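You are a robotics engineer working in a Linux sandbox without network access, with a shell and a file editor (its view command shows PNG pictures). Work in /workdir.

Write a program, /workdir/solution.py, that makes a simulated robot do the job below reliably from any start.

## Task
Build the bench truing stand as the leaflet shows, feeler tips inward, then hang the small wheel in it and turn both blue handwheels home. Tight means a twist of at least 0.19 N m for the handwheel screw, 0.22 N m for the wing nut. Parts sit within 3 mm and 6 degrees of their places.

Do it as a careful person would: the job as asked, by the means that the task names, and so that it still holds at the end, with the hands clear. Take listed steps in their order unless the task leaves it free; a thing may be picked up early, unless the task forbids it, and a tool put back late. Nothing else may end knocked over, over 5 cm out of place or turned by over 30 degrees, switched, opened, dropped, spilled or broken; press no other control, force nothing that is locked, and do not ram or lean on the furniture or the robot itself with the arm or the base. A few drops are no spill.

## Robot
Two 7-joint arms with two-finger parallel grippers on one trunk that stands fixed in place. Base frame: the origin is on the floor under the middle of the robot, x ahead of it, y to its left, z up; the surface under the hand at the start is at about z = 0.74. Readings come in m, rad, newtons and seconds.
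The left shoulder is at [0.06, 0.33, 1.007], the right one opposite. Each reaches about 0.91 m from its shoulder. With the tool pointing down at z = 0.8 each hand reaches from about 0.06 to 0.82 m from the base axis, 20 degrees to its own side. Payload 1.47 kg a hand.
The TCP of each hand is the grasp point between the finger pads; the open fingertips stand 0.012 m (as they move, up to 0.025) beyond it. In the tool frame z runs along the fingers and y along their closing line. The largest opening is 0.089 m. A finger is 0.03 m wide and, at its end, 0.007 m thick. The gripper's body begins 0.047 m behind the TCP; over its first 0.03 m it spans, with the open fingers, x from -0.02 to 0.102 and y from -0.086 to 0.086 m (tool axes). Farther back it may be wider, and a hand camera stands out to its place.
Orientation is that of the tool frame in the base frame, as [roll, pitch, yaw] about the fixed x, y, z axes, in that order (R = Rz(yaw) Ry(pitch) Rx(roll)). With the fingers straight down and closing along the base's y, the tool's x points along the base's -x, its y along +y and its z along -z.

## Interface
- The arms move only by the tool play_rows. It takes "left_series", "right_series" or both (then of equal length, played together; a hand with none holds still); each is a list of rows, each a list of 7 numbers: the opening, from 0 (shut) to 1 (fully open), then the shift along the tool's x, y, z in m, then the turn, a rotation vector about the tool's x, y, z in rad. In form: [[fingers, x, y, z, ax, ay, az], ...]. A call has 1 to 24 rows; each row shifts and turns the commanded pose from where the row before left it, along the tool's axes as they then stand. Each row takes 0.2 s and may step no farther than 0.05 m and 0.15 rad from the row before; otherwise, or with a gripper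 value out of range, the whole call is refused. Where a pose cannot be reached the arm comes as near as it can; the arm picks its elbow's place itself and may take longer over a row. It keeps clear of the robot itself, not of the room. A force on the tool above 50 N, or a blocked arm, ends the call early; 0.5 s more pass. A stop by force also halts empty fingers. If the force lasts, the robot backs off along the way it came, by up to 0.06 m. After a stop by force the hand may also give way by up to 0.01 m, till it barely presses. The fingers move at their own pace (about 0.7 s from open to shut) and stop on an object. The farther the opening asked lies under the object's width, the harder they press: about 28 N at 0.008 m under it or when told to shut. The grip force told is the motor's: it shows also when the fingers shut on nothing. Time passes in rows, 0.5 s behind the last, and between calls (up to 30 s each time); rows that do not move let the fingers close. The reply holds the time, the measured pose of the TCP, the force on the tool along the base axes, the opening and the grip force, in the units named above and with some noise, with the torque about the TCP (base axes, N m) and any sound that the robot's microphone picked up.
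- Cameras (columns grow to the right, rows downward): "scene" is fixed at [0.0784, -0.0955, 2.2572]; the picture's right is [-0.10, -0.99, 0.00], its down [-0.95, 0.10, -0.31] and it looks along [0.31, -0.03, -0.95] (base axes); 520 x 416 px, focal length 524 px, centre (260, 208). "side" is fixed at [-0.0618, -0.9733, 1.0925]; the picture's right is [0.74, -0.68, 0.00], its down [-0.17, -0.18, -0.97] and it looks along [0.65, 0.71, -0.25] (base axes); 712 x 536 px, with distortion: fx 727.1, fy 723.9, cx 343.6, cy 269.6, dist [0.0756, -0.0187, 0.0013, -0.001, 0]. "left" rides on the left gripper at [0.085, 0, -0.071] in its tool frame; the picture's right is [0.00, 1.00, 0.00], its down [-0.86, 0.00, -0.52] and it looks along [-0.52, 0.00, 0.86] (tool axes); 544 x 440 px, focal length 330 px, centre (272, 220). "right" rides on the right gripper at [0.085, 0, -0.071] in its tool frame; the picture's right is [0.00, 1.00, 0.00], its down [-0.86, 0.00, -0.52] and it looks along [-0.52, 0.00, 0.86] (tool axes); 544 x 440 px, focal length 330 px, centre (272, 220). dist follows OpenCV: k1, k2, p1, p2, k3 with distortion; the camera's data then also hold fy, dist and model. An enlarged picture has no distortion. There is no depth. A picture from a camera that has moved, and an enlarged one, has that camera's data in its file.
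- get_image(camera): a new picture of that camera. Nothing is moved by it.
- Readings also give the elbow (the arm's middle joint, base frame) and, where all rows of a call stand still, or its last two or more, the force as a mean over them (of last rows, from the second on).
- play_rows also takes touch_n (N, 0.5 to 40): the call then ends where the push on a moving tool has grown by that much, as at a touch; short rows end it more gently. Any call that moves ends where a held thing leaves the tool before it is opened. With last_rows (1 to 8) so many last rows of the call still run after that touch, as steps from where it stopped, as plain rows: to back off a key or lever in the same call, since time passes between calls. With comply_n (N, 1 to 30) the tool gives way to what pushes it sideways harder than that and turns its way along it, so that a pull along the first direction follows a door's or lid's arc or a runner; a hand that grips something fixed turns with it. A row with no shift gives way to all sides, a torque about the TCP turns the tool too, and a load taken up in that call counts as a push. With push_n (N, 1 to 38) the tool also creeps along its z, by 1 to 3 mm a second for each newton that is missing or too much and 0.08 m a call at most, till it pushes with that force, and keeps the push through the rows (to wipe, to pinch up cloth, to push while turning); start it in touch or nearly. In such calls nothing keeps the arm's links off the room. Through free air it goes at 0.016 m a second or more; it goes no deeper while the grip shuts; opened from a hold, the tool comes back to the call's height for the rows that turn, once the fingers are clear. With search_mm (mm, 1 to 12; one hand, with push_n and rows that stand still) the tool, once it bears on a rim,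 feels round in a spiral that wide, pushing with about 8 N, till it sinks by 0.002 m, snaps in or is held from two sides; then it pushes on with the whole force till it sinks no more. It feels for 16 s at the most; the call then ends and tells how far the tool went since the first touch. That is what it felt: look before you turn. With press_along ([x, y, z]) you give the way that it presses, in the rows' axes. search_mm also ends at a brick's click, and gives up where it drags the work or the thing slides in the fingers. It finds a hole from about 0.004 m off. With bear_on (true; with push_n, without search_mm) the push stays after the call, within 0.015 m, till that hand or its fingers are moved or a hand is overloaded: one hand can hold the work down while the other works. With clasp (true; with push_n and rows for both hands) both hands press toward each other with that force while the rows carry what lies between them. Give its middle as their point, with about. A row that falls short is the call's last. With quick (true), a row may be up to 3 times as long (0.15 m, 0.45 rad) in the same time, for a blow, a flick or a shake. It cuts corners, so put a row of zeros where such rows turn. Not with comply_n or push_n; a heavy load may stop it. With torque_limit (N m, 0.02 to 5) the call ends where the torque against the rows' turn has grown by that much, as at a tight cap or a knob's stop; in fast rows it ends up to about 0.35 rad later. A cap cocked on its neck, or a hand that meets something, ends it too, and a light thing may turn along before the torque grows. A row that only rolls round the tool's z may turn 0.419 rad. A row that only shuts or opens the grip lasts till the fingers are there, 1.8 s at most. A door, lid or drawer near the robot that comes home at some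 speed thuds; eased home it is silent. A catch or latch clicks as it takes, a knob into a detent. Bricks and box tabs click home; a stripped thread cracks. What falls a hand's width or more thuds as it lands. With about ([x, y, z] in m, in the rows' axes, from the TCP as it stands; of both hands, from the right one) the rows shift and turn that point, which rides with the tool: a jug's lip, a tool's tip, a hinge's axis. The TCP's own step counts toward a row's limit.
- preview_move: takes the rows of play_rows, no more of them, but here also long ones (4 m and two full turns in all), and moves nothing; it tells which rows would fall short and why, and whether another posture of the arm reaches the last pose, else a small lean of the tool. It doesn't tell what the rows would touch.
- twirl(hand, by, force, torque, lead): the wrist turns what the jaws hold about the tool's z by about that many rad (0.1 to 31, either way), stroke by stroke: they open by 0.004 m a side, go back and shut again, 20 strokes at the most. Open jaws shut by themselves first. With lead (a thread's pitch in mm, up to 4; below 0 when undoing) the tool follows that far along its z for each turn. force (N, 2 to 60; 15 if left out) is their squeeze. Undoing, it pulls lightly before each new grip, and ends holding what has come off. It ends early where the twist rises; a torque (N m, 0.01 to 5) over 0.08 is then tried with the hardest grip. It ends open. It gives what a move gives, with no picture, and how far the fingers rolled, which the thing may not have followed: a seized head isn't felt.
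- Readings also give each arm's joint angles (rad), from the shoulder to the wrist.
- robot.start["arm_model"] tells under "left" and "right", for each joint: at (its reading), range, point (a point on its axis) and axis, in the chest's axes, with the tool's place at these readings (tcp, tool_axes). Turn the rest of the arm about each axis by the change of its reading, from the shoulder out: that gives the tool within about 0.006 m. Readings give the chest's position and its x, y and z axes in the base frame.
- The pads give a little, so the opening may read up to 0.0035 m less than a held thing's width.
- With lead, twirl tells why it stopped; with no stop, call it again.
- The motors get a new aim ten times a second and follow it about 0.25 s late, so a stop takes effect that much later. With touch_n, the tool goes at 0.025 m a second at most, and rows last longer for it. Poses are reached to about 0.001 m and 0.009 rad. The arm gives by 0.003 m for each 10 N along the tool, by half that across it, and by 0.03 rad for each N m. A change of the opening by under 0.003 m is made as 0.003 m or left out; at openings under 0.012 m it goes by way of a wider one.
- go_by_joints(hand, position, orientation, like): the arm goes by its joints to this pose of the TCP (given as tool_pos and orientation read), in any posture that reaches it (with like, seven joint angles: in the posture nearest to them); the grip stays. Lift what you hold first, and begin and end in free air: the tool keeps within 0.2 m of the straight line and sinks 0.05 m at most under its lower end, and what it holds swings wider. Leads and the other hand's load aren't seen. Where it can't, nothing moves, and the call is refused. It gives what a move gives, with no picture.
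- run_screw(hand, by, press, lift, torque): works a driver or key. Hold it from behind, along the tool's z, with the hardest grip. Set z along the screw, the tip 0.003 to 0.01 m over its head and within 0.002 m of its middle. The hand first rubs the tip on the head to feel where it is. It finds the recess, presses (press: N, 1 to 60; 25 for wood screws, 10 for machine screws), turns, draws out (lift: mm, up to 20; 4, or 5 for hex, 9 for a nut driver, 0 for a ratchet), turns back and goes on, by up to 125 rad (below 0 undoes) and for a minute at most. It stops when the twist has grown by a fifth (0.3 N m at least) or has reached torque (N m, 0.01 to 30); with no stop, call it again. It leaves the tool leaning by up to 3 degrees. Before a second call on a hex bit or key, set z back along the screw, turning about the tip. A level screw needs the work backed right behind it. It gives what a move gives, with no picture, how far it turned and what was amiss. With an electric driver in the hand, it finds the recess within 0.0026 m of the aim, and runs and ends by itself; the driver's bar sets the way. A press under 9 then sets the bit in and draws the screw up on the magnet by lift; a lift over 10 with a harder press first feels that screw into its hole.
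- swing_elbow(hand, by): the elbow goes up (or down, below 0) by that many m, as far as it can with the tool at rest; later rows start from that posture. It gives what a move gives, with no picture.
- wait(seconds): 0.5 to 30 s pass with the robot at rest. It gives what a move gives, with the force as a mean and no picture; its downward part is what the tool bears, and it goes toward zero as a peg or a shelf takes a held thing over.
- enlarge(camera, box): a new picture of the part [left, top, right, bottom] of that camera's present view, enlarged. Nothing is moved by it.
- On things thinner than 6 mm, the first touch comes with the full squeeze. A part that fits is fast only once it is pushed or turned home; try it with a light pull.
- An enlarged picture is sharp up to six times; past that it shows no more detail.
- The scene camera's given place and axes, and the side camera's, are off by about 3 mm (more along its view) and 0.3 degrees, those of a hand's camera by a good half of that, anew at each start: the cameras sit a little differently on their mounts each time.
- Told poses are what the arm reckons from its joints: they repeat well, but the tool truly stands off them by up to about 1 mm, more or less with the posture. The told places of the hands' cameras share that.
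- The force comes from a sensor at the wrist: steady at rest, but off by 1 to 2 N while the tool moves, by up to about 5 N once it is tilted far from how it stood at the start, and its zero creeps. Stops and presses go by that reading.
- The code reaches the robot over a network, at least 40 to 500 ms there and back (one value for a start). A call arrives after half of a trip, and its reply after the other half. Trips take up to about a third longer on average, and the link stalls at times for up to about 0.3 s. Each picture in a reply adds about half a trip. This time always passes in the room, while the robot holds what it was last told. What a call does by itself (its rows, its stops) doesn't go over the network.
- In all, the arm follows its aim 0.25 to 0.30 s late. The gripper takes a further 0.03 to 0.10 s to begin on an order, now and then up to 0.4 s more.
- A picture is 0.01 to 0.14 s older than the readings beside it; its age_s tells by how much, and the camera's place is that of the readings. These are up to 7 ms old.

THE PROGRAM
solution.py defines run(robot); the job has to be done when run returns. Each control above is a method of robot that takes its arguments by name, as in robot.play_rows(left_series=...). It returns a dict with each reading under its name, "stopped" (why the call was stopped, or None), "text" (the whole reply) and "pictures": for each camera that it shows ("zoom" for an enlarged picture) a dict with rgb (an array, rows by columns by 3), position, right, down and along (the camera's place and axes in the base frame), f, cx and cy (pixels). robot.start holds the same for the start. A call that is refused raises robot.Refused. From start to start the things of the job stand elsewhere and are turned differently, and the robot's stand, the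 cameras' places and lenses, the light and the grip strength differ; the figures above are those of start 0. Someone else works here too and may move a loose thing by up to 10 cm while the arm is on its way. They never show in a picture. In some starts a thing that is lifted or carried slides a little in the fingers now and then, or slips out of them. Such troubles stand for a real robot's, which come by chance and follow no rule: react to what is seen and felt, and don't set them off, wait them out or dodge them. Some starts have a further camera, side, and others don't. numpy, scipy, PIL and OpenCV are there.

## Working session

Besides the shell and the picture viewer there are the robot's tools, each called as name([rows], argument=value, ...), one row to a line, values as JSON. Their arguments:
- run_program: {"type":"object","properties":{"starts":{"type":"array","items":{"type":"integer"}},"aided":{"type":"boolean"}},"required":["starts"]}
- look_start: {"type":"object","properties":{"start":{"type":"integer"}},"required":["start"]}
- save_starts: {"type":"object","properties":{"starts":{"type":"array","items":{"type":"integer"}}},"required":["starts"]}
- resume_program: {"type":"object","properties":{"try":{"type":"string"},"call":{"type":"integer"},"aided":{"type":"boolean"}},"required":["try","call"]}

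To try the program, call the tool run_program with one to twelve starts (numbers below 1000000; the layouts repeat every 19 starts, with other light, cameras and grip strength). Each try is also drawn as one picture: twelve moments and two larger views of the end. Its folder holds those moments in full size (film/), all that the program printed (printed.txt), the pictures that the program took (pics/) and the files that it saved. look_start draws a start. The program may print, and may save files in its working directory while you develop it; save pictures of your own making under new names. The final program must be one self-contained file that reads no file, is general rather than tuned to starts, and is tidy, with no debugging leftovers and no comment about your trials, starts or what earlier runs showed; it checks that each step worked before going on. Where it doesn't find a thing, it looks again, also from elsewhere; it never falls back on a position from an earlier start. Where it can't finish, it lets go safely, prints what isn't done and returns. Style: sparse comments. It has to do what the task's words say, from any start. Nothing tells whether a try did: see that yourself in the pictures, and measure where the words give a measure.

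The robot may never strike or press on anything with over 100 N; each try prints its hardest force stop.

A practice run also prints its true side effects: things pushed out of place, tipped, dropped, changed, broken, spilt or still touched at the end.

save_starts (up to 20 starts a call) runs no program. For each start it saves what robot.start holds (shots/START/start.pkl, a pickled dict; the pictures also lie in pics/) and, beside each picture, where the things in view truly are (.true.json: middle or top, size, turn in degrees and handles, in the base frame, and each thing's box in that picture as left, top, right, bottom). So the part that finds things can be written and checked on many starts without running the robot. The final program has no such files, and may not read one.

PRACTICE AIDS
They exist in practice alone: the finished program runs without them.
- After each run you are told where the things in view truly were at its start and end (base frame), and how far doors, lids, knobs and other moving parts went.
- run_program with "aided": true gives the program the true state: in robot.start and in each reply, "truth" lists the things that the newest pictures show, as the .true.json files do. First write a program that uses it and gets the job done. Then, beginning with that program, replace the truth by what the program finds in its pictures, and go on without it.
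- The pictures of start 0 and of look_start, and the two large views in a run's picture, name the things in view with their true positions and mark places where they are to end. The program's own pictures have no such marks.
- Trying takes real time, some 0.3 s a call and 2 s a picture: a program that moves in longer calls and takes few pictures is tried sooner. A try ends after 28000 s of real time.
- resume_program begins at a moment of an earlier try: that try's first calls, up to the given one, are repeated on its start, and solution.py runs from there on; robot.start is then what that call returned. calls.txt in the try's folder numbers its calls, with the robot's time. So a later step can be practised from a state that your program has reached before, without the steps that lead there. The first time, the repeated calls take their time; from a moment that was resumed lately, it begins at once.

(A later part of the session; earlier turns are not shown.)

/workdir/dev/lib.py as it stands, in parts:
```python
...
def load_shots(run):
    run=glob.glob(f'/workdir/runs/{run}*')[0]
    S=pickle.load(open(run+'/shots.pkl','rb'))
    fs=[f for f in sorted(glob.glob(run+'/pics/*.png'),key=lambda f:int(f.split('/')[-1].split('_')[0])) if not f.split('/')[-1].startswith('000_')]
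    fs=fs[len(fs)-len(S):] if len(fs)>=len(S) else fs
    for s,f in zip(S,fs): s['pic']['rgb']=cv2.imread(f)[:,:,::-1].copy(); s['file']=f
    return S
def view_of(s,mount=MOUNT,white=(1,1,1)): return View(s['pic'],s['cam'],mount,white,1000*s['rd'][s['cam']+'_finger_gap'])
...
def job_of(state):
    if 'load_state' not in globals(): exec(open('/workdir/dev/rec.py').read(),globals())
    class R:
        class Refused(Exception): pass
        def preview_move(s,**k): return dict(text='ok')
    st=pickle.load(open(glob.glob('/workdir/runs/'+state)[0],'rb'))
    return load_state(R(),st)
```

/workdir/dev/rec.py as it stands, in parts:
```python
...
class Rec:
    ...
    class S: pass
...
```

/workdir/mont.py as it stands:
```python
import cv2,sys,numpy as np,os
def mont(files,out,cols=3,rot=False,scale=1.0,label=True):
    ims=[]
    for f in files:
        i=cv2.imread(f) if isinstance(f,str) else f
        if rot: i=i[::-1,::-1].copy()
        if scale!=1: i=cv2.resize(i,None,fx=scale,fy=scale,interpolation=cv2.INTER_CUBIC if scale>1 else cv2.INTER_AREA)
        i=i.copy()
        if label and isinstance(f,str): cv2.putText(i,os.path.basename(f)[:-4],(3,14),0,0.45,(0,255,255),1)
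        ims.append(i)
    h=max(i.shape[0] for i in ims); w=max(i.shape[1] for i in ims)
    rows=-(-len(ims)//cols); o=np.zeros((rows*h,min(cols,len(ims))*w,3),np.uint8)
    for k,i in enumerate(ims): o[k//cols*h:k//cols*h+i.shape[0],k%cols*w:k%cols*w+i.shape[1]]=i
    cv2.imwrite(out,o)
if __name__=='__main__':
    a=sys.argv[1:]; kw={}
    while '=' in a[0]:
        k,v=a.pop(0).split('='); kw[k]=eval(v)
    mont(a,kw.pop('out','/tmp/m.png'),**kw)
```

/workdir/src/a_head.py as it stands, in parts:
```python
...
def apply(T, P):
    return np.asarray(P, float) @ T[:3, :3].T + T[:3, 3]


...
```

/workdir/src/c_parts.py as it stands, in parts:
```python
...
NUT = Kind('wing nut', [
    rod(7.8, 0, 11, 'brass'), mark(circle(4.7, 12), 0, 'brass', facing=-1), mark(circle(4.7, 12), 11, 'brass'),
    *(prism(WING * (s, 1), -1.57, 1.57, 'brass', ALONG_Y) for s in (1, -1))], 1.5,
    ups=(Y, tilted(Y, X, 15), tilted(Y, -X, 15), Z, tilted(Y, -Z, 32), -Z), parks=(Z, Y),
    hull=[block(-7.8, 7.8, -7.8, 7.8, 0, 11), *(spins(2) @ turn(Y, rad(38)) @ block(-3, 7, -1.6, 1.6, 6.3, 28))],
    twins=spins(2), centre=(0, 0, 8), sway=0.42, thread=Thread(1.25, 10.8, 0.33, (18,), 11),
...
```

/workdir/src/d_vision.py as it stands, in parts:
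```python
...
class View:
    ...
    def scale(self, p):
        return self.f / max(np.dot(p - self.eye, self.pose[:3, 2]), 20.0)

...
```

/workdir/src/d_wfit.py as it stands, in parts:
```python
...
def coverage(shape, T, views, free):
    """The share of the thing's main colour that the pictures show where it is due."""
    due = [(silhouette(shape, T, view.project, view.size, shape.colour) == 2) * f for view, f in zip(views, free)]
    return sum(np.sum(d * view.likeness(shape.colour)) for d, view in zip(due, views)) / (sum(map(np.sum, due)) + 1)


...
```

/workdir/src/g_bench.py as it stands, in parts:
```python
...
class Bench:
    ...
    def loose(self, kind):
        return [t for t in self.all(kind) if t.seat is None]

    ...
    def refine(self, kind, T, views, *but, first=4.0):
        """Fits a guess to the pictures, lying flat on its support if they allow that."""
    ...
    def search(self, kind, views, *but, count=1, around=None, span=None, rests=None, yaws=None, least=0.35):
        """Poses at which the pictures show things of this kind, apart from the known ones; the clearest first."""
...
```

```bash
cd /workdir; ./mm 4 0.7 028_start36/ov_023[037]_seek* 028_start36/ov_0244_seek* 028_start37/ov_043[259]_seek* 028_start37/ov_0449_seek*; cat src/d_vision.py src/d_wfit.py
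```

```text
['ov_0230_seek.png', 'ov_0233_seek.png', 'ov_0237_seek.png', 'ov_0244_seek.png', 'ov_0432_seek.png', 'ov_0435_seek.png', 'ov_0439_seek.png', 'ov_0449_seek.png']

# ---------------------------------------------------------------- pictures

class View:
    """A picture from a hand's camera."""

    def __init__(self, picture, side, mount, white, gap):
        self.side, self.tool, self.mount, self.gap = side, camera_of(picture) @ inv(MOUNT), mount, gap
        self.f, self.centre = float(picture['f']), np.array([picture['cx'], picture['cy']], float)
        self.image = cv2.GaussianBlur(np.asarray(picture['rgb'], np.float32), (0, 0), 0.6) / np.float32(white)
        self.size = np.array(self.image.shape[1::-1])
        self.maps = {}

    @property
    def pose(self):
        return self.tool @ self.mount

    @property
    def blocks(self):
        return [(shape, self.tool @ at) for shape, at in fingers(self.gap, FINGER_ROOM)]

    @property
    def eye(self):
        return self.pose[:3, 3]

    def project(self, P):
        Q = (np.asarray(P, float) - self.eye) @ self.pose[:3, :3]
        return self.centre + self.f * Q[..., :2] / np.maximum(Q[..., 2:], 1.0)

    def scale(self, p):
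        return self.f / max(np.dot(p - self.eye, self.pose[:3, 2]), 20.0)

    def on_plane(self, uv, z):
        uv = np.asarray(uv, float)
        ray = np.concatenate([(uv - self.centre) / self.f, np.ones(uv.shape[:-1] + (1,))], -1) @ self.pose[:3, :3].T
        return self.eye + ray * (z - self.eye[2]) / np.minimum(ray[..., 2:], -1e-3)

    def inside(self, uv, margin=0):
        return np.all((uv >= margin) & (uv <= self.size - margin), axis=-1)

    def shows(self, p, margin=0):
        return np.dot(p - self.eye, self.pose[:3, 2]) > 40 and self.inside(self.project(p), margin * self.scale(p))

    def likeness(self, colour):
        if colour not in self.maps:
            self.maps[colour] = colour_map(self.image, colour)
        return self.maps[colour]


def camera_of(picture):
    axes = np.column_stack([picture['right'], picture['down'], picture['along']])
    return pose(1000 * np.asarray(picture['position']), Rotation.from_matrix(axes).as_matrix())


def sample(image, uv):
    uv = (uv - 0.5).astype(np.float32)
    return cv2.remap(image, uv[..., 0], uv[..., 1], cv2.INTER_LINEAR, borderMode=cv2.BORDER_REPLICATE)


def ramp(x, a, b):
    return np.clip((x - a) / (b - a), 0, 1)


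def colour_map(image, colour):
    """How much each pixel looks like that material, from 0 to 1; the bench's grey is about 128."""
    r, g, b = np.log(np.moveaxis(image, 2, 0) + 6)
    if colour == 'green':
        return ramp(g - r, 0.06, 0.18) * ramp(g - b, -0.05, 0.05)
    if colour == 'red':
        return ramp((r - g) - np.abs(g - b), 0.2, 0.5)
    if colour == 'blue':
        return ramp(b - r, 0.25, 0.45) * ramp(b - g, 0.0, 0.1)
    if colour == 'brass':
        return ramp((g - b) - (r - g), 0.3, 0.55) * ramp(r - g, 0.0, 0.1)
    if colour == 'wood':
        return ramp(r - b, 0.2, 0.4) * ramp(r - g, 0.6, 0.45) * ramp(r - g, 0.05, 0.12)
    if colour == 'black':
        return ramp(np.maximum(np.maximum(r, g), b), 4.65, 4.25) * ramp(np.abs(r - b), 0.6, 0.35)
    if colour == 'paper':
        return ramp(g, 4.95, 5.2) * ramp(r - b, 0.4, 0.25)
    if colour == 'steel':
        return ramp(np.abs(r - b), 0.4, 0.2) * ramp(g - r, 0.18, 0.06) * ramp(g, 3.9, 4.3)
    return np.ones_like(g)


def share_of(colour, view, points):
    uv = view.project(points)
    return float(np.mean(sample(view.likeness(colour), uv[None]) * view.inside(uv)))


def white_of(pictures):
    """The colour of the grey bench in these pictures, over 128."""
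    pixels = np.vstack([cv2.blur(np.asarray(p['rgb'], np.float32), (5, 5))[::4, ::4].reshape(-1, 3) for p in pictures])
    r, g, b = np.log(pixels.T + 1)
    grey = (pixels.max(1) > 55) & (pixels.max(1) < 235) & (np.abs(g - (r + b) / 2) < 0.07) & (b - r < 0.35)
    if grey.sum() < 200:
        return np.ones(3)
    grey &= r - b <= np.percentile((r - b)[grey], 45)
    return np.median(pixels[grey], 0) / 128


def visible_edges(shape, T, view, others):
    """The numbers of the edge points in view, and for each 0 on a crease, 1 before the thing itself, 2 on its outline."""
    eye = apply(inv(T), view.eye)
    ray = eye - shape.points
    ray /= np.linalg.norm(ray, axis=1)[:, None]
    f1, f2 = np.sum(ray * shape.n1, 1), np.sum(ray * shape.n2, 1)
    outline = f1 * f2 < 0
    crease = (np.minimum(f1, f2) > 0.1) & ~shape.smooth
    i = np.flatnonzero(outline | crease)
    i = i[view.inside(view.project(apply(T, shape.points[i])), 3)]
    out = shape.n1[i] + shape.n2[i]
    lifted = shape.points[i] + 0.5 * ray[i] + 0.15 * out / np.linalg.norm(out, axis=1)[:, None]
    shown = ~shape.hides(eye, lifted)
    i, lifted = i[shown], lifted[shown]
    for other, at in others:
        shown = ~other.hides(apply(inv(at), view.eye), apply(inv(at) @ T, lifted))
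        i, lifted = i[shown], lifted[shown]
    behind = lifted - 2 * shape.radius * ray[i]
    return i, outline[i] * (2 - shape.hides(eye, behind + (lifted - shape.points[i])))


def match_edges(shape, T, view, i, outline, reach):
    """Looks across each edge for its picture: gives points, normals, offsets in pixels, strengths."""
    P = apply(T, shape.points[i])
    uv = view.project(P)
    along = view.project(P + 0.1 * shape.tangents[i] @ T[:3, :3].T) - uv
    stretch = np.linalg.norm(along, axis=1) + 1e-9
    along /= stretch[:, None]
    normal = along[:, ::-1] * (1, -1)
    outward = view.project(P + 0.1 * (shape.n1[i] + shape.n2[i]) @ T[:3, :3].T) - uv
    normal *= np.where(np.sum(normal * outward, 1) < 0, -1, 1)[:, None]
    scale = view.scale(P.mean(0))
    sigma = max(reach * scale, 1.0)
    pitch = max(0.5, sigma / 6)
    k = int(2.2 * sigma / pitch) + 6
    steps = np.arange(-k, k + 1) * pitch
    line = uv[:, None] + steps[None, :, None] * normal[:, None]
    profile = sum(sample(view.image, line + s * along[:, None]) for s in (-1.5, 0, 1.5)) / 3
    w = max(1, int(round(1 / pitch)))
    change = np.zeros(profile.shape[:2], np.float32)
    a, b = profile[:, 2 * w:], profile[:, :-2 * w]
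    change[:, w:-w] = np.linalg.norm(a - b, axis=2) / (np.linalg.norm(a + b, axis=2) / 2 + 60)
    own = np.empty_like(change)
    for colour in set(shape.colours[i]):
        rows = shape.colours[i] == colour
        own[rows] = sample(view.likeness(colour), line[rows])
    far = max(1, int(round(2 / pitch)))
    within, without = np.roll(own, far, 1), np.roll(own, -far, 1)
    plain = (outline == 2) & ~np.isin(shape.colours[i], ('any', 'steel'))
    fits = np.where(outline[:, None], (0.15 + 0.85 * within) * (1 - 0.6 * without * plain[:, None]),
                    0.05 + 0.35 * np.maximum(within, without))
    fits[outline == 1] *= 0.7
    strength = change ** 2 / (change ** 2 + 0.05 ** 2) * fits * view.inside(line, 1)
    peak = (change >= np.roll(change, 1, 1)) & (change > np.roll(change, -1, 1))
    peak[:, :far + 1] = peak[:, -far - 1:] = False
    best = np.argmax(peak * strength * np.sqrt(change) * np.exp(-0.5 * (steps / sigma) ** 2), 1)
    best = np.clip(best, 1, len(steps) - 2)
    rows = np.arange(len(i))
    lo, mid, hi = change[rows, best - 1], change[rows, best], change[rows, best + 1]
    offset = steps[best] + pitch * np.clip(0.5 * (lo - hi) / np.minimum(lo - 2 * mid + hi, -1e-6), -1, 1)
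    weight = shape.weights[i] * np.minimum(1, stretch / (0.1 * scale))
    return P, normal, offset, (peak * strength)[rows, best], weight

def pulls(shape, T, view, seen, reach):
    """Edge points, how their misses change as they move, the misses, their trust, and the outline found and due."""
    i, outline = seen
    P, normal, miss, strength, weight = match_edges(shape, T, view, i, outline, reach)
    scale = view.scale(P.mean(0))
    Q = (P - view.eye) @ view.pose[:3, :3]
    slope = view.f / Q[:, 2:] * np.c_[normal, -np.sum(normal * Q[:, :2], 1) / Q[:, 2]] @ view.pose[:3, :3].T
    sure = strength * weight / (1 + (miss / max(0.6 * reach * scale, 0.6)) ** 2) ** 2 / max(1, 0.24 * scale) ** 2
    due = weight * (outline == 2)
    return P, slope, miss, sure, np.array([np.sum((strength * due)[np.abs(miss) < max(1.2, 0.6 * scale)]), due.sum()])


def levers(P, slope, axes):
    return np.c_[slope @ axes[:3, :3], np.cross(P - axes[:3, 3], slope) @ axes[:3, :3]]


def nudge(step):
    return pose(step[:3]) @ turn(step[3:])


def fit(parts, T, views, spread, others=(), reaches=(3, 2, 1.3, 0.9, 0.6), axes=None):
    """Moves the parts, as one body at T, till their edges lie on those of the pictures.

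    `spread` tells how far it may plausibly shift along and turn about the axes of the pose `axes`.
    Gives the pose and the share of its outline that the pictures bear out.
    """
    axes = pose(apply(T @ parts[0][1], parts[0][0].middle)) if axes is None else axes
    trust, gone, seen = 1 / np.square(spread), np.zeros(6), {}
    for number, reach in enumerate(reaches):
        H, b, outline = np.diag(trust), -trust * gone, np.array([0.0, 8.0])
        for (v, view), (k, (shape, offset)) in itertools.product(enumerate(views), enumerate(parts)):
            if number % 3 == 0:
                rest = [(s, T @ at) for s, at in parts[:k] + parts[k + 1:]]
                seen[v, k] = visible_edges(shape, T @ offset, view, [*others, *rest, *view.blocks])
            if len(seen[v, k][0]) > 3:
                P, slope, miss, sure, share = pulls(shape, T @ offset, view, seen[v, k], reach)
                J = levers(P, slope, axes)
                H, b, outline = H + J.T @ (J * sure[:, None]), b + J.T @ (sure * miss), outline + share
        step = np.linalg.solve(H, b)
        T = axes @ nudge(step) @ inv(axes) @ T
        axes, gone = moved(axes, axes[:3, :3] @ step[:3]), gone + step
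    return T, outline[0] / outline[1]


def adjust(things, views, mounts):
    """Fits the cameras' seats on the hands, the level things' places and each view's stance to all pictures at once."""
    sides, seats = list(mounts), dict(mounts)
    spread = [(1.7, 1.7, 2.5, 0.005, 0.005, 0.006)] * len(sides) + [(9, 9, 0.1, 0.002, 0.002, 0.1)] * len(things)
    trust = 1 / np.square(spread + [(0.5, 0.5, 0.5, 0.001, 0.001, 0.001)] * len(views))
    gone = np.zeros(trust.shape)
    for reach in (5, 3.5, 2.5, 1.5, 1, 0.8, 0.8):
        H, b = np.diag(trust.ravel()), -(trust * gone).ravel()
        placed = [(t.kind.shape, t.pose) for t in things]
        for v, view in enumerate(views, len(spread)):
            for k, (shape, T) in enumerate(placed + [(s, view.tool @ at) for s, at in fingers(view.gap)]):
                loose = k < len(placed)
                seen = visible_edges(shape, T, view, placed[:k] + placed[k + 1:] + view.blocks if loose else ())
                if len(seen[0]) > 3 and shape.colour != 'paper':
                    P, slope, miss, sure, _ = pulls(shape, T, view, seen, reach if loose else reach / 2.5)
                    J = np.zeros((len(P), *trust.shape))
                    J[:, sides.index(view.side)] = -levers(P, slope, view.pose)
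                    if loose:
                        J[:, len(sides) + k] = levers(P, slope, pose(things[k].middle))
                        J[:, v] = -levers(P, slope, view.tool)
                    J, sure = J.reshape(len(P), -1), sure * (1 if loose else 0.2)
                    H, b = H + J.T @ (J * sure[:, None]), b + J.T @ (sure * miss)
        gone += (steps := np.linalg.solve(H, b).reshape(-1, 6))
        seats = {side: seats[side] @ nudge(step) for side, step in zip(sides, steps)}
        for thing, step in zip(things, steps[len(sides):]):
            thing.pose = pose(thing.middle) @ nudge(step) @ pose(-thing.middle) @ thing.pose
        for view, step in zip(views, steps[len(spread):]):
            view.tool, view.mount = view.tool @ nudge(step), seats[view.side]
    return seats


def fit_kind(kind, guesses, views, spread, others, reaches, axes=None):
    """The best fit from any of the guesses; the first of them is preferred."""
    fits = [fit([(kind.shape, np.eye(4))], T, views, spread, others, reaches, axes) for T in guesses]
    return max(fits, key=lambda c: c[1] + 0.1 * (c is fits[0]))


def in_phase(kind, T, views, others):
    """The pose T, turned so that the lobes of a round thing lie as in the pictures."""
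    if len(kind.phases) == 1:
        return T
    return max((fit_kind(kind, [T @ spin], views, (3, 3, 3, 0.03, 0.03, 0.03), others, (3, 2, 1.2)) + (T @ spin,)
                for spin in kind.phases), key=lambda c: c[1])[2]


def silhouette(shape, T, project, size, colour=None):
    """2 where the thing has that colour, 1 over the rest of it."""
    mask = np.zeros(size[::-1], np.uint8)
    corners = np.clip(16 * (project(apply(T, shape.corners)) - 0.5), -1e5, 1e5).astype(np.int32)
    outlines = np.split(corners, np.cumsum([len(piece.corners) for piece in shape.solids]))
    for value, k in sorted((1 + (piece.colour == colour), k) for k, piece in enumerate(shape.solids)):
        cv2.fillConvexPoly(mask, cv2.convexHull(outlines[k]), value, shift=4)
    return mask


def open_part(view, others, colour):
    """1 where the picture shows neither the fingers nor a known thing that could pass for this colour."""
    mask = np.zeros(view.image.shape[:2], np.uint8)
    for shape, T in [*view.blocks, *((s, T) for s, T in others if {colour, 'paper'} & set(s.colours))]:
        mask |= silhouette(shape, T, view.project, view.size)
    return np.float32(1 - cv2.dilate(mask, np.ones((3, 3), np.uint8)))


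def coverage(shape, T, views, free):
    """The share of the thing's main colour that the pictures show where it is due."""
    due = [(silhouette(shape, T, view.project, view.size, shape.colour) == 2) * f for view, f in zip(views, free)]
    return sum(np.sum(d * view.likeness(shape.colour)) for d, view in zip(due, views)) / (sum(map(np.sum, due)) + 1)


def blobs(kind, view, free, z):
    """Patches of this kind's colour: their size against the thing's, and their place if they lie at height z."""
    mask = (view.likeness(kind.shape.colour) * free > 0.5).astype(np.uint8)
    _, _, stats, middles = cv2.connectedComponentsWithStats(cv2.morphologyEx(mask, cv2.MORPH_CLOSE, np.ones((3, 3))))
    places = view.on_plane(middles[1:] + 0.5, z)
    shares = [area / (view.scale(p) * kind.shape.radius) ** 2 for area, p in zip(stats[1:, 4], places)]
    return [(share, p) for p, share in zip(places, shares) if 0.04 < share < 5]


def sweep(kind, view, free, seed, rests, span, yaws=None, keep=2):
    """Tries each rest at each yaw within `span` of the seed, on a level plane laid into the picture."""
    shape = kind.shape
    cell = float(np.clip(shape.radius / 22, 0.7, 5))
    height = seed[2] + apply(rests[0], shape.core)[2]
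    margin, reach = int(1.5 * shape.radius / cell) + 4, int(span / cell) + 1
    grid = seed[:2] + cell * np.stack(np.meshgrid(*[np.arange(-margin - reach, margin + reach + 1)] * 2), 2)
    uv = view.project(np.dstack([grid, np.full(grid.shape[:2], height)]))
    blur = max(0.4 * cell * view.scale(seed), 0.3)
    flat = np.log(sample(cv2.GaussianBlur(view.image, (0, 0), blur), uv) + 25)
    slope = cv2.Sobel(flat, cv2.CV_32F, 1, 0) + 1j * cv2.Sobel(flat, cv2.CV_32F, 0, 1)
    grain = np.sum(slope ** 2, 2) / (np.sum(np.abs(slope) ** 2, 2) + 0.15)
    like = sample(cv2.GaussianBlur(view.likeness(shape.colour), (0, 0), blur), uv)
    size, side = [fft.next_fast_len(len(grid), True)] * 2, 2 * margin + 1
    field = fft.rfft2(np.float32([grain.real, grain.imag, like - 0.3] * (view.inside(uv, 2) * sample(free, uv))), size)

    def project(Q):
        return (view.on_plane(view.project(Q), height)[:, :2] - seed[:2]) / cell + margin + 0.5

    found, step = [], 4.5 * cell / shape.radius
    for number, rest in enumerate(rests):
        period = 2 * PI / np.sum(kind.twins[:, :3, :3] @ rest[2, :3] @ rest[2, :3] > 0.9999)
        for yaw in np.arange(0, period, step) if yaws is None else yaws:
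            T = level(*seed, yaw) @ rest
            whole = silhouette(shape, T, project, (side, side), shape.colour).astype(np.float32)
            mask, soft = np.maximum(whole - 1, 0), cv2.GaussianBlur(np.sqrt(whole), (0, 0), 1.0)
            rim = cv2.Sobel(soft, cv2.CV_32F, 1, 0) + 1j * cv2.Sobel(soft, cv2.CV_32F, 0, 1)
            rim = rim ** 2 / (np.abs(rim) + 1e-3) / (np.abs(rim).sum() + 1)
            halo = cv2.dilate(mask, np.ones((7, 7))) - mask
            fill = mask / (mask.sum() + 1) - 0.7 * halo / (halo.sum() + 1)
            template = fft.rfft2(np.float32([rim.real, rim.imag, fill]), size)
            response = fft.irfft2(np.sum(field * template.conj(), 0), size)[:2 * reach + 1, :2 * reach + 1].copy()
            for _ in range(keep if span > 2 * shape.radius else 1):
                _, score, _, at = cv2.minMaxLoc(response)
                found.append((score - 0.01 * number, moved(T, cell * np.r_[np.array(at) - reach, 0])))
                cv2.circle(response, at, int(shape.radius / cell), -1, -1)
    best = []
    for score, T in sorted(found, key=lambda c: -c[0]):
        if len(best) < keep and not any(kind.alike(T, U, 0.5 * shape.radius, 0.5) for _, U in best):
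            best.append((score, T))
    if yaws is None:
        for k, (_, T) in enumerate(best):
            p = np.r_[apply(T, shape.core)[:2], seed[2]]
            best[k] = sweep(kind, view, free, p, [moved(T, -p)], 6 * cell, step * np.linspace(-0.9, 0.9, 7), 1)[0]
    return best
```

View /tmp/m.png

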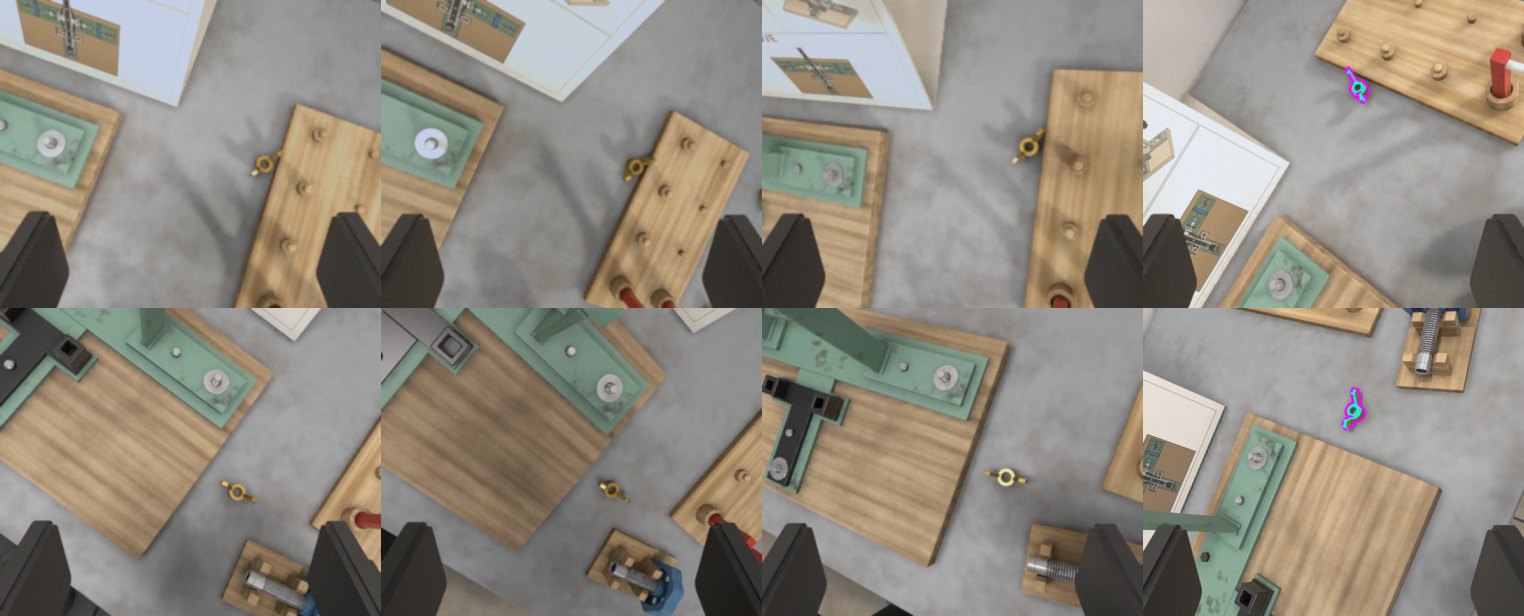

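```bash
cd /workdir/dev; cat > t_seek.py <<'EOF'
from lib import *
for st,ns in (('028_start36/state_trouble_227*',(230,233,237,244)),('028_start37/state_trouble_425*',(432,435,439,449)),('028_start37/state_trouble_255*',(260,263)),('028_start37/state_trouble_555*',(547,555))):
    job=job_of(st); S={s['n']:s for s in load_shots(st.split('/')[0])}; b=job.bench
    th=[t for t in b.loose(NUT) if not t.known] or b.loose(NUT); th=th[0]; th.known=False; views=[]
    for n in ns:
        s=S[n]; arm=job.arms[s['cam']=='right']; v=view_of(s,arm.mount,arm.white); views.append(v)
        for vs in ([v],views) if len(views)>1 else ([v],):
            t0=time.time(); f=b.search(NUT,vs,th,least=0.0)
            print(n,len(vs),[(apply(T,NUT.shape.middle).round(),T[2,:3].round(1),'%.2f'%b.refine(NUT,T,vs,th,first=1)[0],'cov %.2f'%coverage(NUT.shape,T,vs,[1]*len(vs))) for T in f],'scale %.1f'%v.scale(th.middle),'%.1fs'%(time.time()-t0))
EOF
python3 t_seek.py | sed 's/array//g'
```

```text
230 1 [(([ 575., -236.,  751.]), ([-0.,  0.,  1.]), '0.34', 'cov 0.32')] scale 2.2 0.5s
233 1 [(([ 576., -235.,  751.]), ([-0.,  0.,  1.]), '0.34', 'cov 0.51')] scale 2.1 0.4s
233 2 [(([ 575., -236.,  751.]), ([0., 0., 1.]), '0.36', 'cov 0.43')] scale 2.1 0.8s
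237 1 [(([ 575., -237.,  750.]), ([ 0. ,  0.1, -1. ]), '0.28', 'cov 0.41')] scale 2.1 0.4s
237 3 [(([ 575., -236.,  751.]), ([ 0., -0.,  1.]), '0.39', 'cov 0.42')] scale 2.1 1.0s
244 1 [(([ 576., -233.,  751.]), ([-0., -0.,  1.]), '0.59', 'cov 0.55')] scale 2.0 0.5s
244 4 [(([ 575., -236.,  751.]), ([ 0., -0.,  1.]), '0.33', 'cov 0.43')] scale 2.0 1.2s
432 1 [(([ 415., -155.,  751.]), ([-0., -0.,  1.]), '0.37', 'cov 0.28')] scale 1.8 0.2s
435 1 [(([ 416., -155.,  751.]), ([0., 0., 1.]), '0.33', 'cov 0.30')] scale 1.7 0.2s
435 2 [(([ 415., -155.,  751.]), ([ 0., -0.,  1.]), '0.38', 'cov 0.29')] scale 1.7 0.4s
439 1 [(([ 416., -155.,  751.]), ([-0.,  0.,  1.]), '0.32', 'cov 0.13')] scale 1.7 0.4s
439 3 [(([ 416., -155.,  751.]), ([ 0., -0.,  1.]), '0.36', 'cov 0.24')] scale 1.7 0.6s
449 1 [(([ 413., -155.,  751.]), ([-0.,  0.,  1.]), '0.45', 'cov 0.42')] scale 1.7 0.3s
449 4 [(([ 416., -155.,  751.]), ([0., 0., 1.]), '0.28', 'cov 0.29')] scale 1.7 0.8s
260 1 [(([350., -52., 767.]), ([-0.,  1.,  0.]), '0.38', 'cov 0.38')] scale 1.8 0.3s
263 1 [(([351., -52., 767.]), ([-0.3,  1. , -0. ]), '0.48', 'cov 0.72')] scale 1.7 0.2s
263 2 [(([351., -52., 767.]), ([-0.3,  1. ,  0. ]), '0.49', 'cov 0.55')] scale 1.7 0.6s
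547 1 [(([345., -75., 771.]), ([0., 0., 1.]), '0.39', 'cov 0.60')] scale 6.6 0.4s
555 1 [(([343., -76., 769.]), ([ 0.2, -0. , -1. ]), '0.40', 'cov 0.52')] scale 1.6 0.4s
555 2 [(([345., -76., 767.]), ([-0.,  0.,  1.]), '0.30', 'cov 0.61')] scale 1.6 0.8s
```

```bash
cd /workdir; for f in runs/0[12]*/log.txt; do n=$(grep -c "gripped" $f); d=$(grep "TROUBLE.*left the fingers" $f | sed 's/.*TROUBLE the \(.*\) has.*/\1/' | sort | uniq -c | tr '\n' ' ' | tr -s ' '); echo "$(dirname $f | cut -c6-) $n $d"; done | awk '$2>3' ; grep -h " held " runs/025*/log.txt runs/028*/log.txt | awk '$5>$4+0.1' | cut -c1-120
```

```text
020_start11 5 
025_start14 30 
025_start15 8  1 upright 
025_start16 10  2 wing nut 
025_start17 7 
025_start18 5 
025_start19 8 
025_start25 14 
025_start31 19 
027_start14 6 
028_start34 21 
028_start35 12  1 wing nut 
028_start36 13  1 wing nut 
028_start37 16  4 wing nut 
028_start38 22 
028_start44 10 
[46 75s] held 0.43 [-0.7  -0.79  0.68] [ 0.13  0.06 -0.28]
[76 114s] held 0.47 [ 0.49 -0.74 -1.23] [-0.07 -0.02 -0.06]
[103 149s] held 0.66 [-0.04 -1.33 -1.68] [-0.06 -0.33  0.17]
[134 192s] held 0.55 [-3.39 -0.81  1.43] [0.83 2.4  0.02]
[137 194s] held 0.55 [ 0.37 -0.09 -0.01] [-0.06 -0.43 -0.01]
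[142 204s]   reply play_rows stopped in row 2 (right hand): it sank and bears again, or is held from two sides  
[162 233s] held 0.67 [-3.51 -0.78  1.39] [ 0.78  2.46 -0.01]
[169 244s]   reply play_rows stopped in row 2 (right hand): it sank and bears again, or is held from two sides  
[190 275s] held 0.60 [-0.44 -0.89 -0.2 ] [0.45 0.02 0.  ]
[220 321s] held 0.65 [ 0.46 -0.82 -0.16] [ 0.37 -2.8  -1.16]
[242 353s]   reply play_rows stopped in row 1 (left hand): the held thing left the tool  
[267 394s] held 0.65 [-0.06 -1.02 -0.08] [ 1.17 -1.29 -0.86]
[295 431s] held 0.12 [-0.77 -0.68 -0.37] [ 0.82  1.13 -0.6 ]
[418 673s] held 0.45 [-6.1  -0.37  0.66] [0.2  3.95 0.11]
[447 710s]   reply play_rows stopped in row 1 (right hand): the held thing left the tool  
[476 746s] held 0.56 [-1.35 -0.08  0.23] [ 0.41  1.5  -0.37]
[511 795s] held 0.59 [-0.45 -0.62  0.61] [ 0.49 -0.87  0.04]
[534 826s] held 0.28 [0.03 0.07 0.04] [-0.05 -0.54  0.02]
[610 981s] held 0.60 [-0.24 -0.66 -0.48] [ 1.16 -0.91 -0.07]
[636 1013s] held 0.16 [-0.55 -0.05 -0.39] [ 0.13  1.94 -0.06]
[712 1167s] held 0.53 [-0.49 -0.56 -0.08] [0.05 0.51 0.35]
[738 1198s] held 0.68 [-0.61 -0.56 -0.31] [ 0.11 -0.01 -0.2 ]
[768 1239s] held 0.52 [ 0.33 -0.15 -0.32] [-0.26 -0.03  0.06]
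[781 1256s] held 0.56 [ 0.46  0.06 -0.33] [ 0.03 -0.19 -0.  ]
[811 1300s] held 0.68 [ 0.38  0.07 -0.47] [-0.08 -0.   -0.3 ]
[839 1335s] held 0.49 [ 0.58 -0.07  0.4 ] [ 0.04 -0.26 -0.12]
[903 1459s] held 0.68 [ 0.49 -0.16 -0.52] [0.   0.07 0.06]
[44 82s] held 0.36 [ 1.4   0.34 -0.46] [-0.11 -0.27  0.18]
[53 98s]   reply play_rows stopped in row 2 (left hand): it sank and bears again, or is held from two sides  
[60 109s] held 0.50 [-1.24  0.13  3.34] [ 0.48  0.14 -0.67]
[67 135s]   reply play_rows stopped in row 2 (left hand): it sank and bears again, or is held from two sides  
[87 164s]   reply play_rows stopped in row 4 (right hand): the held thing left the tool  
[108 194s] held 0.45 [-0.36  0.67  0.42] [-0.06  0.08  0.03]
[111 196s] held 0.45 [-0.22  0.1   0.27] [ 0.04 -0.01 -0.03]
[138 236s] held 0.78 [-0.01 -0.23  0.09] [ 0.28 -0.07 -0.27]
[166 278s] held 0.52 [-0.5  -0.07  0.33] [0.02 0.91 0.  ]
[187 315s] held 0.60 [-4.73 -0.01  1.12] [-0.04  3.69  0.02]
[190 317s] held 0.61 [ 1.62  0.02 -0.02] [-0.04 -1.98  0.01]
[223 366s] held 0.59 [-2.61 -0.07 -0.3 ] [ 0.04  1.65 -0.  ]
[230 379s]   reply play_rows stopped in row 2 (right hand): it sank and bears again, or is held from two sides  
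[250 405s] held 0.66 [-3.3  -0.13  1.39] [ 0.07  2.83 -0.05]
[41 75s] held 0.53 [-0.74  0.02  1.57] [ 0.07  0.05 -0.18]
[70 115s] held 0.58 [-0.53 -0.8   0.73] [ 0.1   0.   -0.36]
[102 158s] held 0.57 [-1.3  -0.08  1.08] [ 0.   -0.24  0.1 ]
[126 190s] held 0.48 [-1.19  0.   -0.57] [ 0.1  -1.84 -0.01]
[151 224s] held 0.55 [-1.59  0.11  0.35] [ 0.    2.51 -0.01]
[172 254s] held 0.60 [-1.11  0.02  0.35] [-0.03  1.71 -0.02]
[192 286s]   reply play_rows stopped in row 1 (right hand): the held thing left the tool  
[234 369s] held 0.46 [ 0.59 -0.66  0.65] [ 0.96 -0.99 -0.84]
[257 405s]   reply play_rows stopped in row 24 (right hand): the held thing left the tool  
[42 84s] held 0.59 [0.04 1.16 0.02] [-0.08  0.17  0.25]
[68 129s] held 0.61 [-0.91 -0.77  0.05] [-0.04  0.14 -0.01]
[97 179s] held 0.73 [-0.4   0.07 -0.67] [0.11 0.03 0.05]
[126 226s] held 0.64 [-2.03 -0.02  0.2 ] [0.13 1.82 0.05]
[157 277s] held 0.57 [-1.37  0.42  0.01] [-0.39  1.12 -0.15]
[182 320s] held 0.58 [-0.36  0.38 -0.13] [-0.34  0.85  0.  ]
[208 360s] held 0.77 [ 0.36  0.38 -0.3 ] [-0.69 -1.14  0.03]
[64 112s] held 0.50 [-0.89 -0.34  0.24] [ 0.02  0.12 -0.45]
[90 151s] held 0.42 [ 1.    0.78 -0.41] [ 0.12 -0.27 -0.02]
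[117 190s] held 0.61 [0.11 0.13 0.1 ] [-0.18 -0.31  0.11]
[124 202s]   reply play_rows stopped in row 2 (right hand): it sank and bears again, or is held from two sides  
[147 233s] held 0.54 [-0.99  0.12 -0.92] [ 0.1  -3.4   0.01]
[164 257s] held 0.63 [ 0.26 -0.04 -0.49] [ 0.02 -0.85 -0.01]
[178 276s] held 0.64 [ 0.66  0.02 -0.25] [ 0.   -1.11 -0.  ]
[194 298s] held 0.60 [ 0.95  0.09 -0.44] [ 0.11 -2.08 -0.01]
[211 328s] held 0.64 [ 1.09 -0.18 -0.66] [-0.06 -2.33  0.  ]
[326 483s] held 0.61 [-1.51  0.05  0.08] [-0.04  0.98 -0.01]
[44 75s] held 0.31 [-0.54 -0.7   1.96] [ 0.02  0.19 -0.03]
[51 92s]   reply play_rows stopped in row 2 (left hand): it sank and bears again, or is held from two sides  
[72 122s] held 0.27 [ 1.04  0.41 -1.17] [ 0.52 -0.34  0.33]
[83 148s] held 0.43 [-1.24  0.02  3.83] [-0.79 -1.17  0.23]
[89 162s]   reply play_rows stopped in row 2 (right hand): it sank and bears again, or is held from two sides  
[98 174s] held 0.44 [-1.33  0.25  2.28] [ 0.22 -0.88 -0.1 ]
[107 196s]   reply play_rows stopped in row 2 (right hand): it sank and bears again, or is held from two sides  
[126 224s] held 0.71 [-0.21  0.05  0.19] [-0.15 -0.16 -0.16]
[133 237s]   reply play_rows stopped in row 2 (right hand): it sank and bears again, or is held from two sides  
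[154 265s] held 0.55 [-2.15  0.11  0.18] [-0.04  2.49 -0.01]
[180 300s] held 0.60 [-1.67  0.04  0.48] [-0.08  1.92 -0.03]
[204 334s] held 0.57 [-0.65  0.13  0.49] [-0.08  1.79  0.  ]
[211 344s]   reply play_rows stopped in row 2 (right hand): it sank and bears again, or is held from two sides  
[232 373s] held 0.42 [-0.08 -0.05  0.73] [-0.26 -0.53  0.23]
[249 396s] held 0.21 [ 0.38 -0.04 -0.06] [ 0.08  0.07 -0.05]
[45 82s] held 0.55 [-0.51  1.3  -0.05] [0.08 0.06 0.09]
[74 126s] held 0.56 [-0.36  0.32  0.54] [-0.02 -0.01 -0.14]
[98 161s] held 0.59 [-0.37  0.2   0.  ] [ 0.12 -0.02  0.31]
[123 195s] held 0.44 [-0.64 -0.05  0.15] [ 0.    1.56 -0.01]
[149 235s] held 0.62 [-0.18  0.48  0.07] [-0.59 -0.48 -0.21]
[178 274s] held 0.57 [-2.1   0.06  0.29] [-0.01  2.27  0.01]
[181 276s] held 0.57 [-0.77  0.03  0.28] [0.03 0.64 0.  ]
[204 308s] held 0.49 [-2.17 -0.07  0.18] [-0.06  3.4  -0.02]
[232 358s] held 0.57 [-0.36  0.04  0.74] [-0.23 -1.13 -0.03]
[252 392s] held 0.64 [-0.44 -0.04 -1.28] [-0.47 -0.14 -0.37]
[274 422s] held 0.25 [ 0.2   0.46 -0.25] [-0.47 -0.5   0.24]
[287 441s] held 0.43 [ 0.16  0.24 -0.2 ] [-0.2  -0.32 -0.22]
[300 461s] held 0.46 [ 0.17  0.01 -0.21] [-0.07  0.17 -0.25]
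[313 481s] held 0.48 [ 0.15  0.05 -0.22] [0.12 0.06 0.12]
[325 500s] held 0.45 [ 0.1  -0.   -0.21] [ 0.01  0.15 -0.16]
[338 522s] held 0.49 [ 0.55 -0.01 -0.08] [-0.2  -0.53  0.16]
[357 544s] held 0.22 [ 0.26  0.5  -0.08] [-0.35 -0.31  0.5 ]
[369 562s] held 0.26 [-0.18  0.01 -0.27] [0.24 0.26 0.14]
[382 582s] held 0.23 [-0.01  0.17 -0.27] [0.12 0.58 0.23]
[395 602s] held 0.21 [0.02 0.03 0.01] [0.29 0.23 0.12]
[407 620s] held 0.23 [ 0.16 -0.02 -0.06] [ 0.04 -1.02 -0.06]
[422 648s] held 0.28 [ 0.02 -0.01 -0.03] [-0.08  0.15 -0.04]
[446 678s] held 0.21 [-0.25  0.38 -0.33] [-0.32 -0.27  0.35]
[458 697s] held 0.21 [ 0.09  0.1  -0.09] [-0.04  0.31  0.05]
[470 715s] held 0.42 [-1.08  0.2  -0.27] [ 0.07  7.09 -0.36]
[473 717s] held 0.42 [-0.1   0.19 -0.04] [-0.02 -0.86 -0.02]
[486 737s] held 0.44 [0.   0.   0.07] [ 0.09 -0.26 -0.15]
[496 753s] held 0.44 [-0.13  0.01  0.1 ] [ 0.08  0.04 -0.08]
[509 775s] held 0.46 [0.11 0.11 0.11] [-0.11 -0.56 -0.06]
[532 801s] held 0.41 [-1.14  0.66 -0.27] [-0.3   6.43 -0.08]
[535 803s] held 0.47 [-0.04  0.13  0.05] [-0.09 -0.72 -0.38]
[547 821s] held 0.43 [0.05 0.13 0.06] [ 0.04 -0.3   0.52]
[559 840s] held 0.48 [ 0.01  0.06 -0.01] [ 0.26 -0.23  0.36]
[571 858s] held 0.40 [-0.11  0.09  0.07] [ 0.19  0.36 -0.09]
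[584 878s] held 0.47 [-0.    0.09 -0.06] [ 0.35 -0.2   0.04]
[596 898s] held 0.53 [0.09 0.11 0.06] [-0.24 -0.54 -0.32]
[619 924s] held 0.40 [-1.3   0.57 -0.29] [-0.44  6.57  0.07]
[622 926s] held 0.47 [ 0.43  0.19 -0.13] [-0.12 -2.21  0.21]
[634 945s] held 0.41 [ 0.41  0.02 -0.13] [ 0.08 -1.12  0.16]
[646 964s] held 0.45 [ 0.27  0.01 -0.02] [ 0.07 -0.77 -0.09]
[658 982s] held 0.50 [ 0.31  0.06 -0.11] [ 0.21 -1.53  0.  ]
[671 1002s] held 0.46 [-0.02  0.04  0.06] [-0.09 -0.33 -0.13]
[45 80s] held 0.39 [-0.87  0.34  1.18] [0.15 0.52 0.36]
[53 103s]   reply play_rows stopped in row 2 (left hand): it sank and bears again, or is held from two sides  
[77 136s] held 0.51 [-0.48  0.18  0.13] [-0.16  0.26  0.11]
[99 168s] held 0.72 [-0.27 -0.49 -0.35] [ 0.16 -0.15  0.22]
[124 204s] held 0.53 [-0.58 -0.35  0.08] [ 0.4   0.86 -0.15]
[148 236s] held 0.56 [-2.38 -0.36  0.27] [0.33 2.78 0.06]
[155 253s]   reply play_rows stopped in row 2 (right hand): it sank and bears again, or is held from two sides  
[175 277s] held 0.49 [-2.08 -0.26  0.05] [ 0.38  2.83 -0.04]
[197 315s] held 0.70 [-1.02 -0.55  0.5 ] [-0.22 -0.74  0.17]
[222 352s] held 0.67 [-0.42  0.06  0.09] [ 0.1  -1.12 -0.36]
[242 380s] held 0.37 [-0.    0.01 -0.33] [ 0.04 -0.31 -0.01]
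[311 540s] held 0.71 [ 0.23 -0.29  1.2 ] [ 0.49 -0.82  0.05]
[335 573s] held 0.34 [ 0.41 -0.3  -0.33] [ 0.18 -0.6  -0.23]
[404 725s] held 0.67 [-0.92 -0.31 -0.53] [ 1.44  1.21 -2.11]
[423 751s] held 0.23 [-0.07 -0.41 -0.16] [ 0.35  0.92 -0.36]
[494 908s] held 0.55 [ 0.89 -0.12  4.8 ] [ 0.1  -0.97  0.13]
[504 924s] held 0.54 [ 0.32 -0.03 -0.48] [-0.17  0.75  0.03]
[517 942s] held 0.53 [ 0.07  0.01 -0.24] [ 0.03  1.03 -0.01]
[532 963s] held 0.56 [-0.02  0.01 -0.26] [-0.03  1.42  0.02]
[546 988s] held 0.65 [-0.64  0.03  0.39] [-0.03  1.62  0.08]
[567 1016s] held 0.50 [-0.02 -0.5  -0.58] [-0.14  0.04  0.39]
[593 1051s] held 0.60 [ 0.24 -0.6  -0.85] [-0.29  0.03  0.5 ]
[623 1093s] held 0.70 [ 1.17  0.09 -0.94] [-0.24  0.    0.02]
[636 1113s] held 0.66 [ 0.19  0.08 -0.69] [-0.04  0.    0.11]
[650 1134s] held 0.64 [ 0.61 -0.01  0.02] [-0.12 -0.   -0.05]
[665 1158s] held 0.65 [ 1.3  -0.03  0.75] [-0.23 -0.   -0.06]
[679 1182s] held 0.32 [ 0.5  -0.02  0.15] [ 0.27 -0.   -0.01]
[702 1212s] held 0.70 [ 1.86  0.1  -0.87] [-0.07 -0.   -0.04]
[715 1233s] held 0.69 [ 0.65  0.08 -0.37] [-0.04 -0.   -0.03]
[728 1252s] held 0.51 [0.56 0.04 0.17] [ 0.57 -0.    0.07]
[741 1271s] held 0.63 [0.31 0.04 0.17] [-0.12 -0.    0.07]
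[755 1296s] held 0.66 [0.71 0.03 0.69] [-0.03  0.   -0.07]
[778 1326s] held 0.65 [ 0.7  -0.13 -1.01] [-0.06 -0.   -0.04]
[792 1347s] held 0.63 [ 0.82 -0.04 -0.35] [-0.09 -0.   -0.01]
[807 1370s] held 0.66 [ 0.3  -0.02 -0.11] [-0. -0.  0.]
[820 1388s] held 0.58 [ 0.31 -0.04 -0.08] [0.61 0.   0.12]
[834 1412s] held 0.35 [2.21 0.25 0.94] [-0.18 -0.    0.05]
[84 137s]   reply play_rows stopped in row 2 (right hand): it sank and bears again, or is held from two sides  
[110 176s]   reply play_rows stopped in row 2 (right hand): it sank and bears again, or is held from two sides  
[647 1102s] held 0.29 0.67 [ 0.22 -0.04 -0.59] [0.22 0.   0.6 ]
[654 1115s]   reply play_rows stopped in row 2 (left hand): it sank and bears again, or is held from two sides  
[342 618s]   reply play_rows stopped in row 3 (right hand): the held thing left the tool {'stops so far': '4, the hardes
[76 136s]   reply play_rows stopped in row 2 (right hand): it sank and bears again, or is held from two sides  
[97 169s] held 0.25 0.42 [-2.65  0.5   3.5 ] [0.03 0.45 0.16]
[227 371s]   reply play_rows stopped in row 9 (right hand): the held thing left the tool  
[110 169s]   reply play_rows stopped in row 2 (right hand): it sank and bears again, or is held from two sides  
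[239 354s]   reply play_rows stopped in row 4 (right hand): the held thing left the tool  
[255 377s]   reply play_rows stopped in row 4 (right hand): the held thing left the tool  
[398 649s]   reply play_rows stopped in row 14 (left hand): the held thing left the tool  
[425 690s]   reply play_rows stopped in row 4 (left hand): the held thing left the tool  
[111 220s]   reply play_rows stopped in row 2 (right hand): it sank and bears again, or is held from two sides  
[151 285s]   reply play_rows stopped in row 1 (right hand): the held thing left the tool  
[163 300s]   reply play_rows stopped in row 1 (right hand): the held thing left the tool  
```

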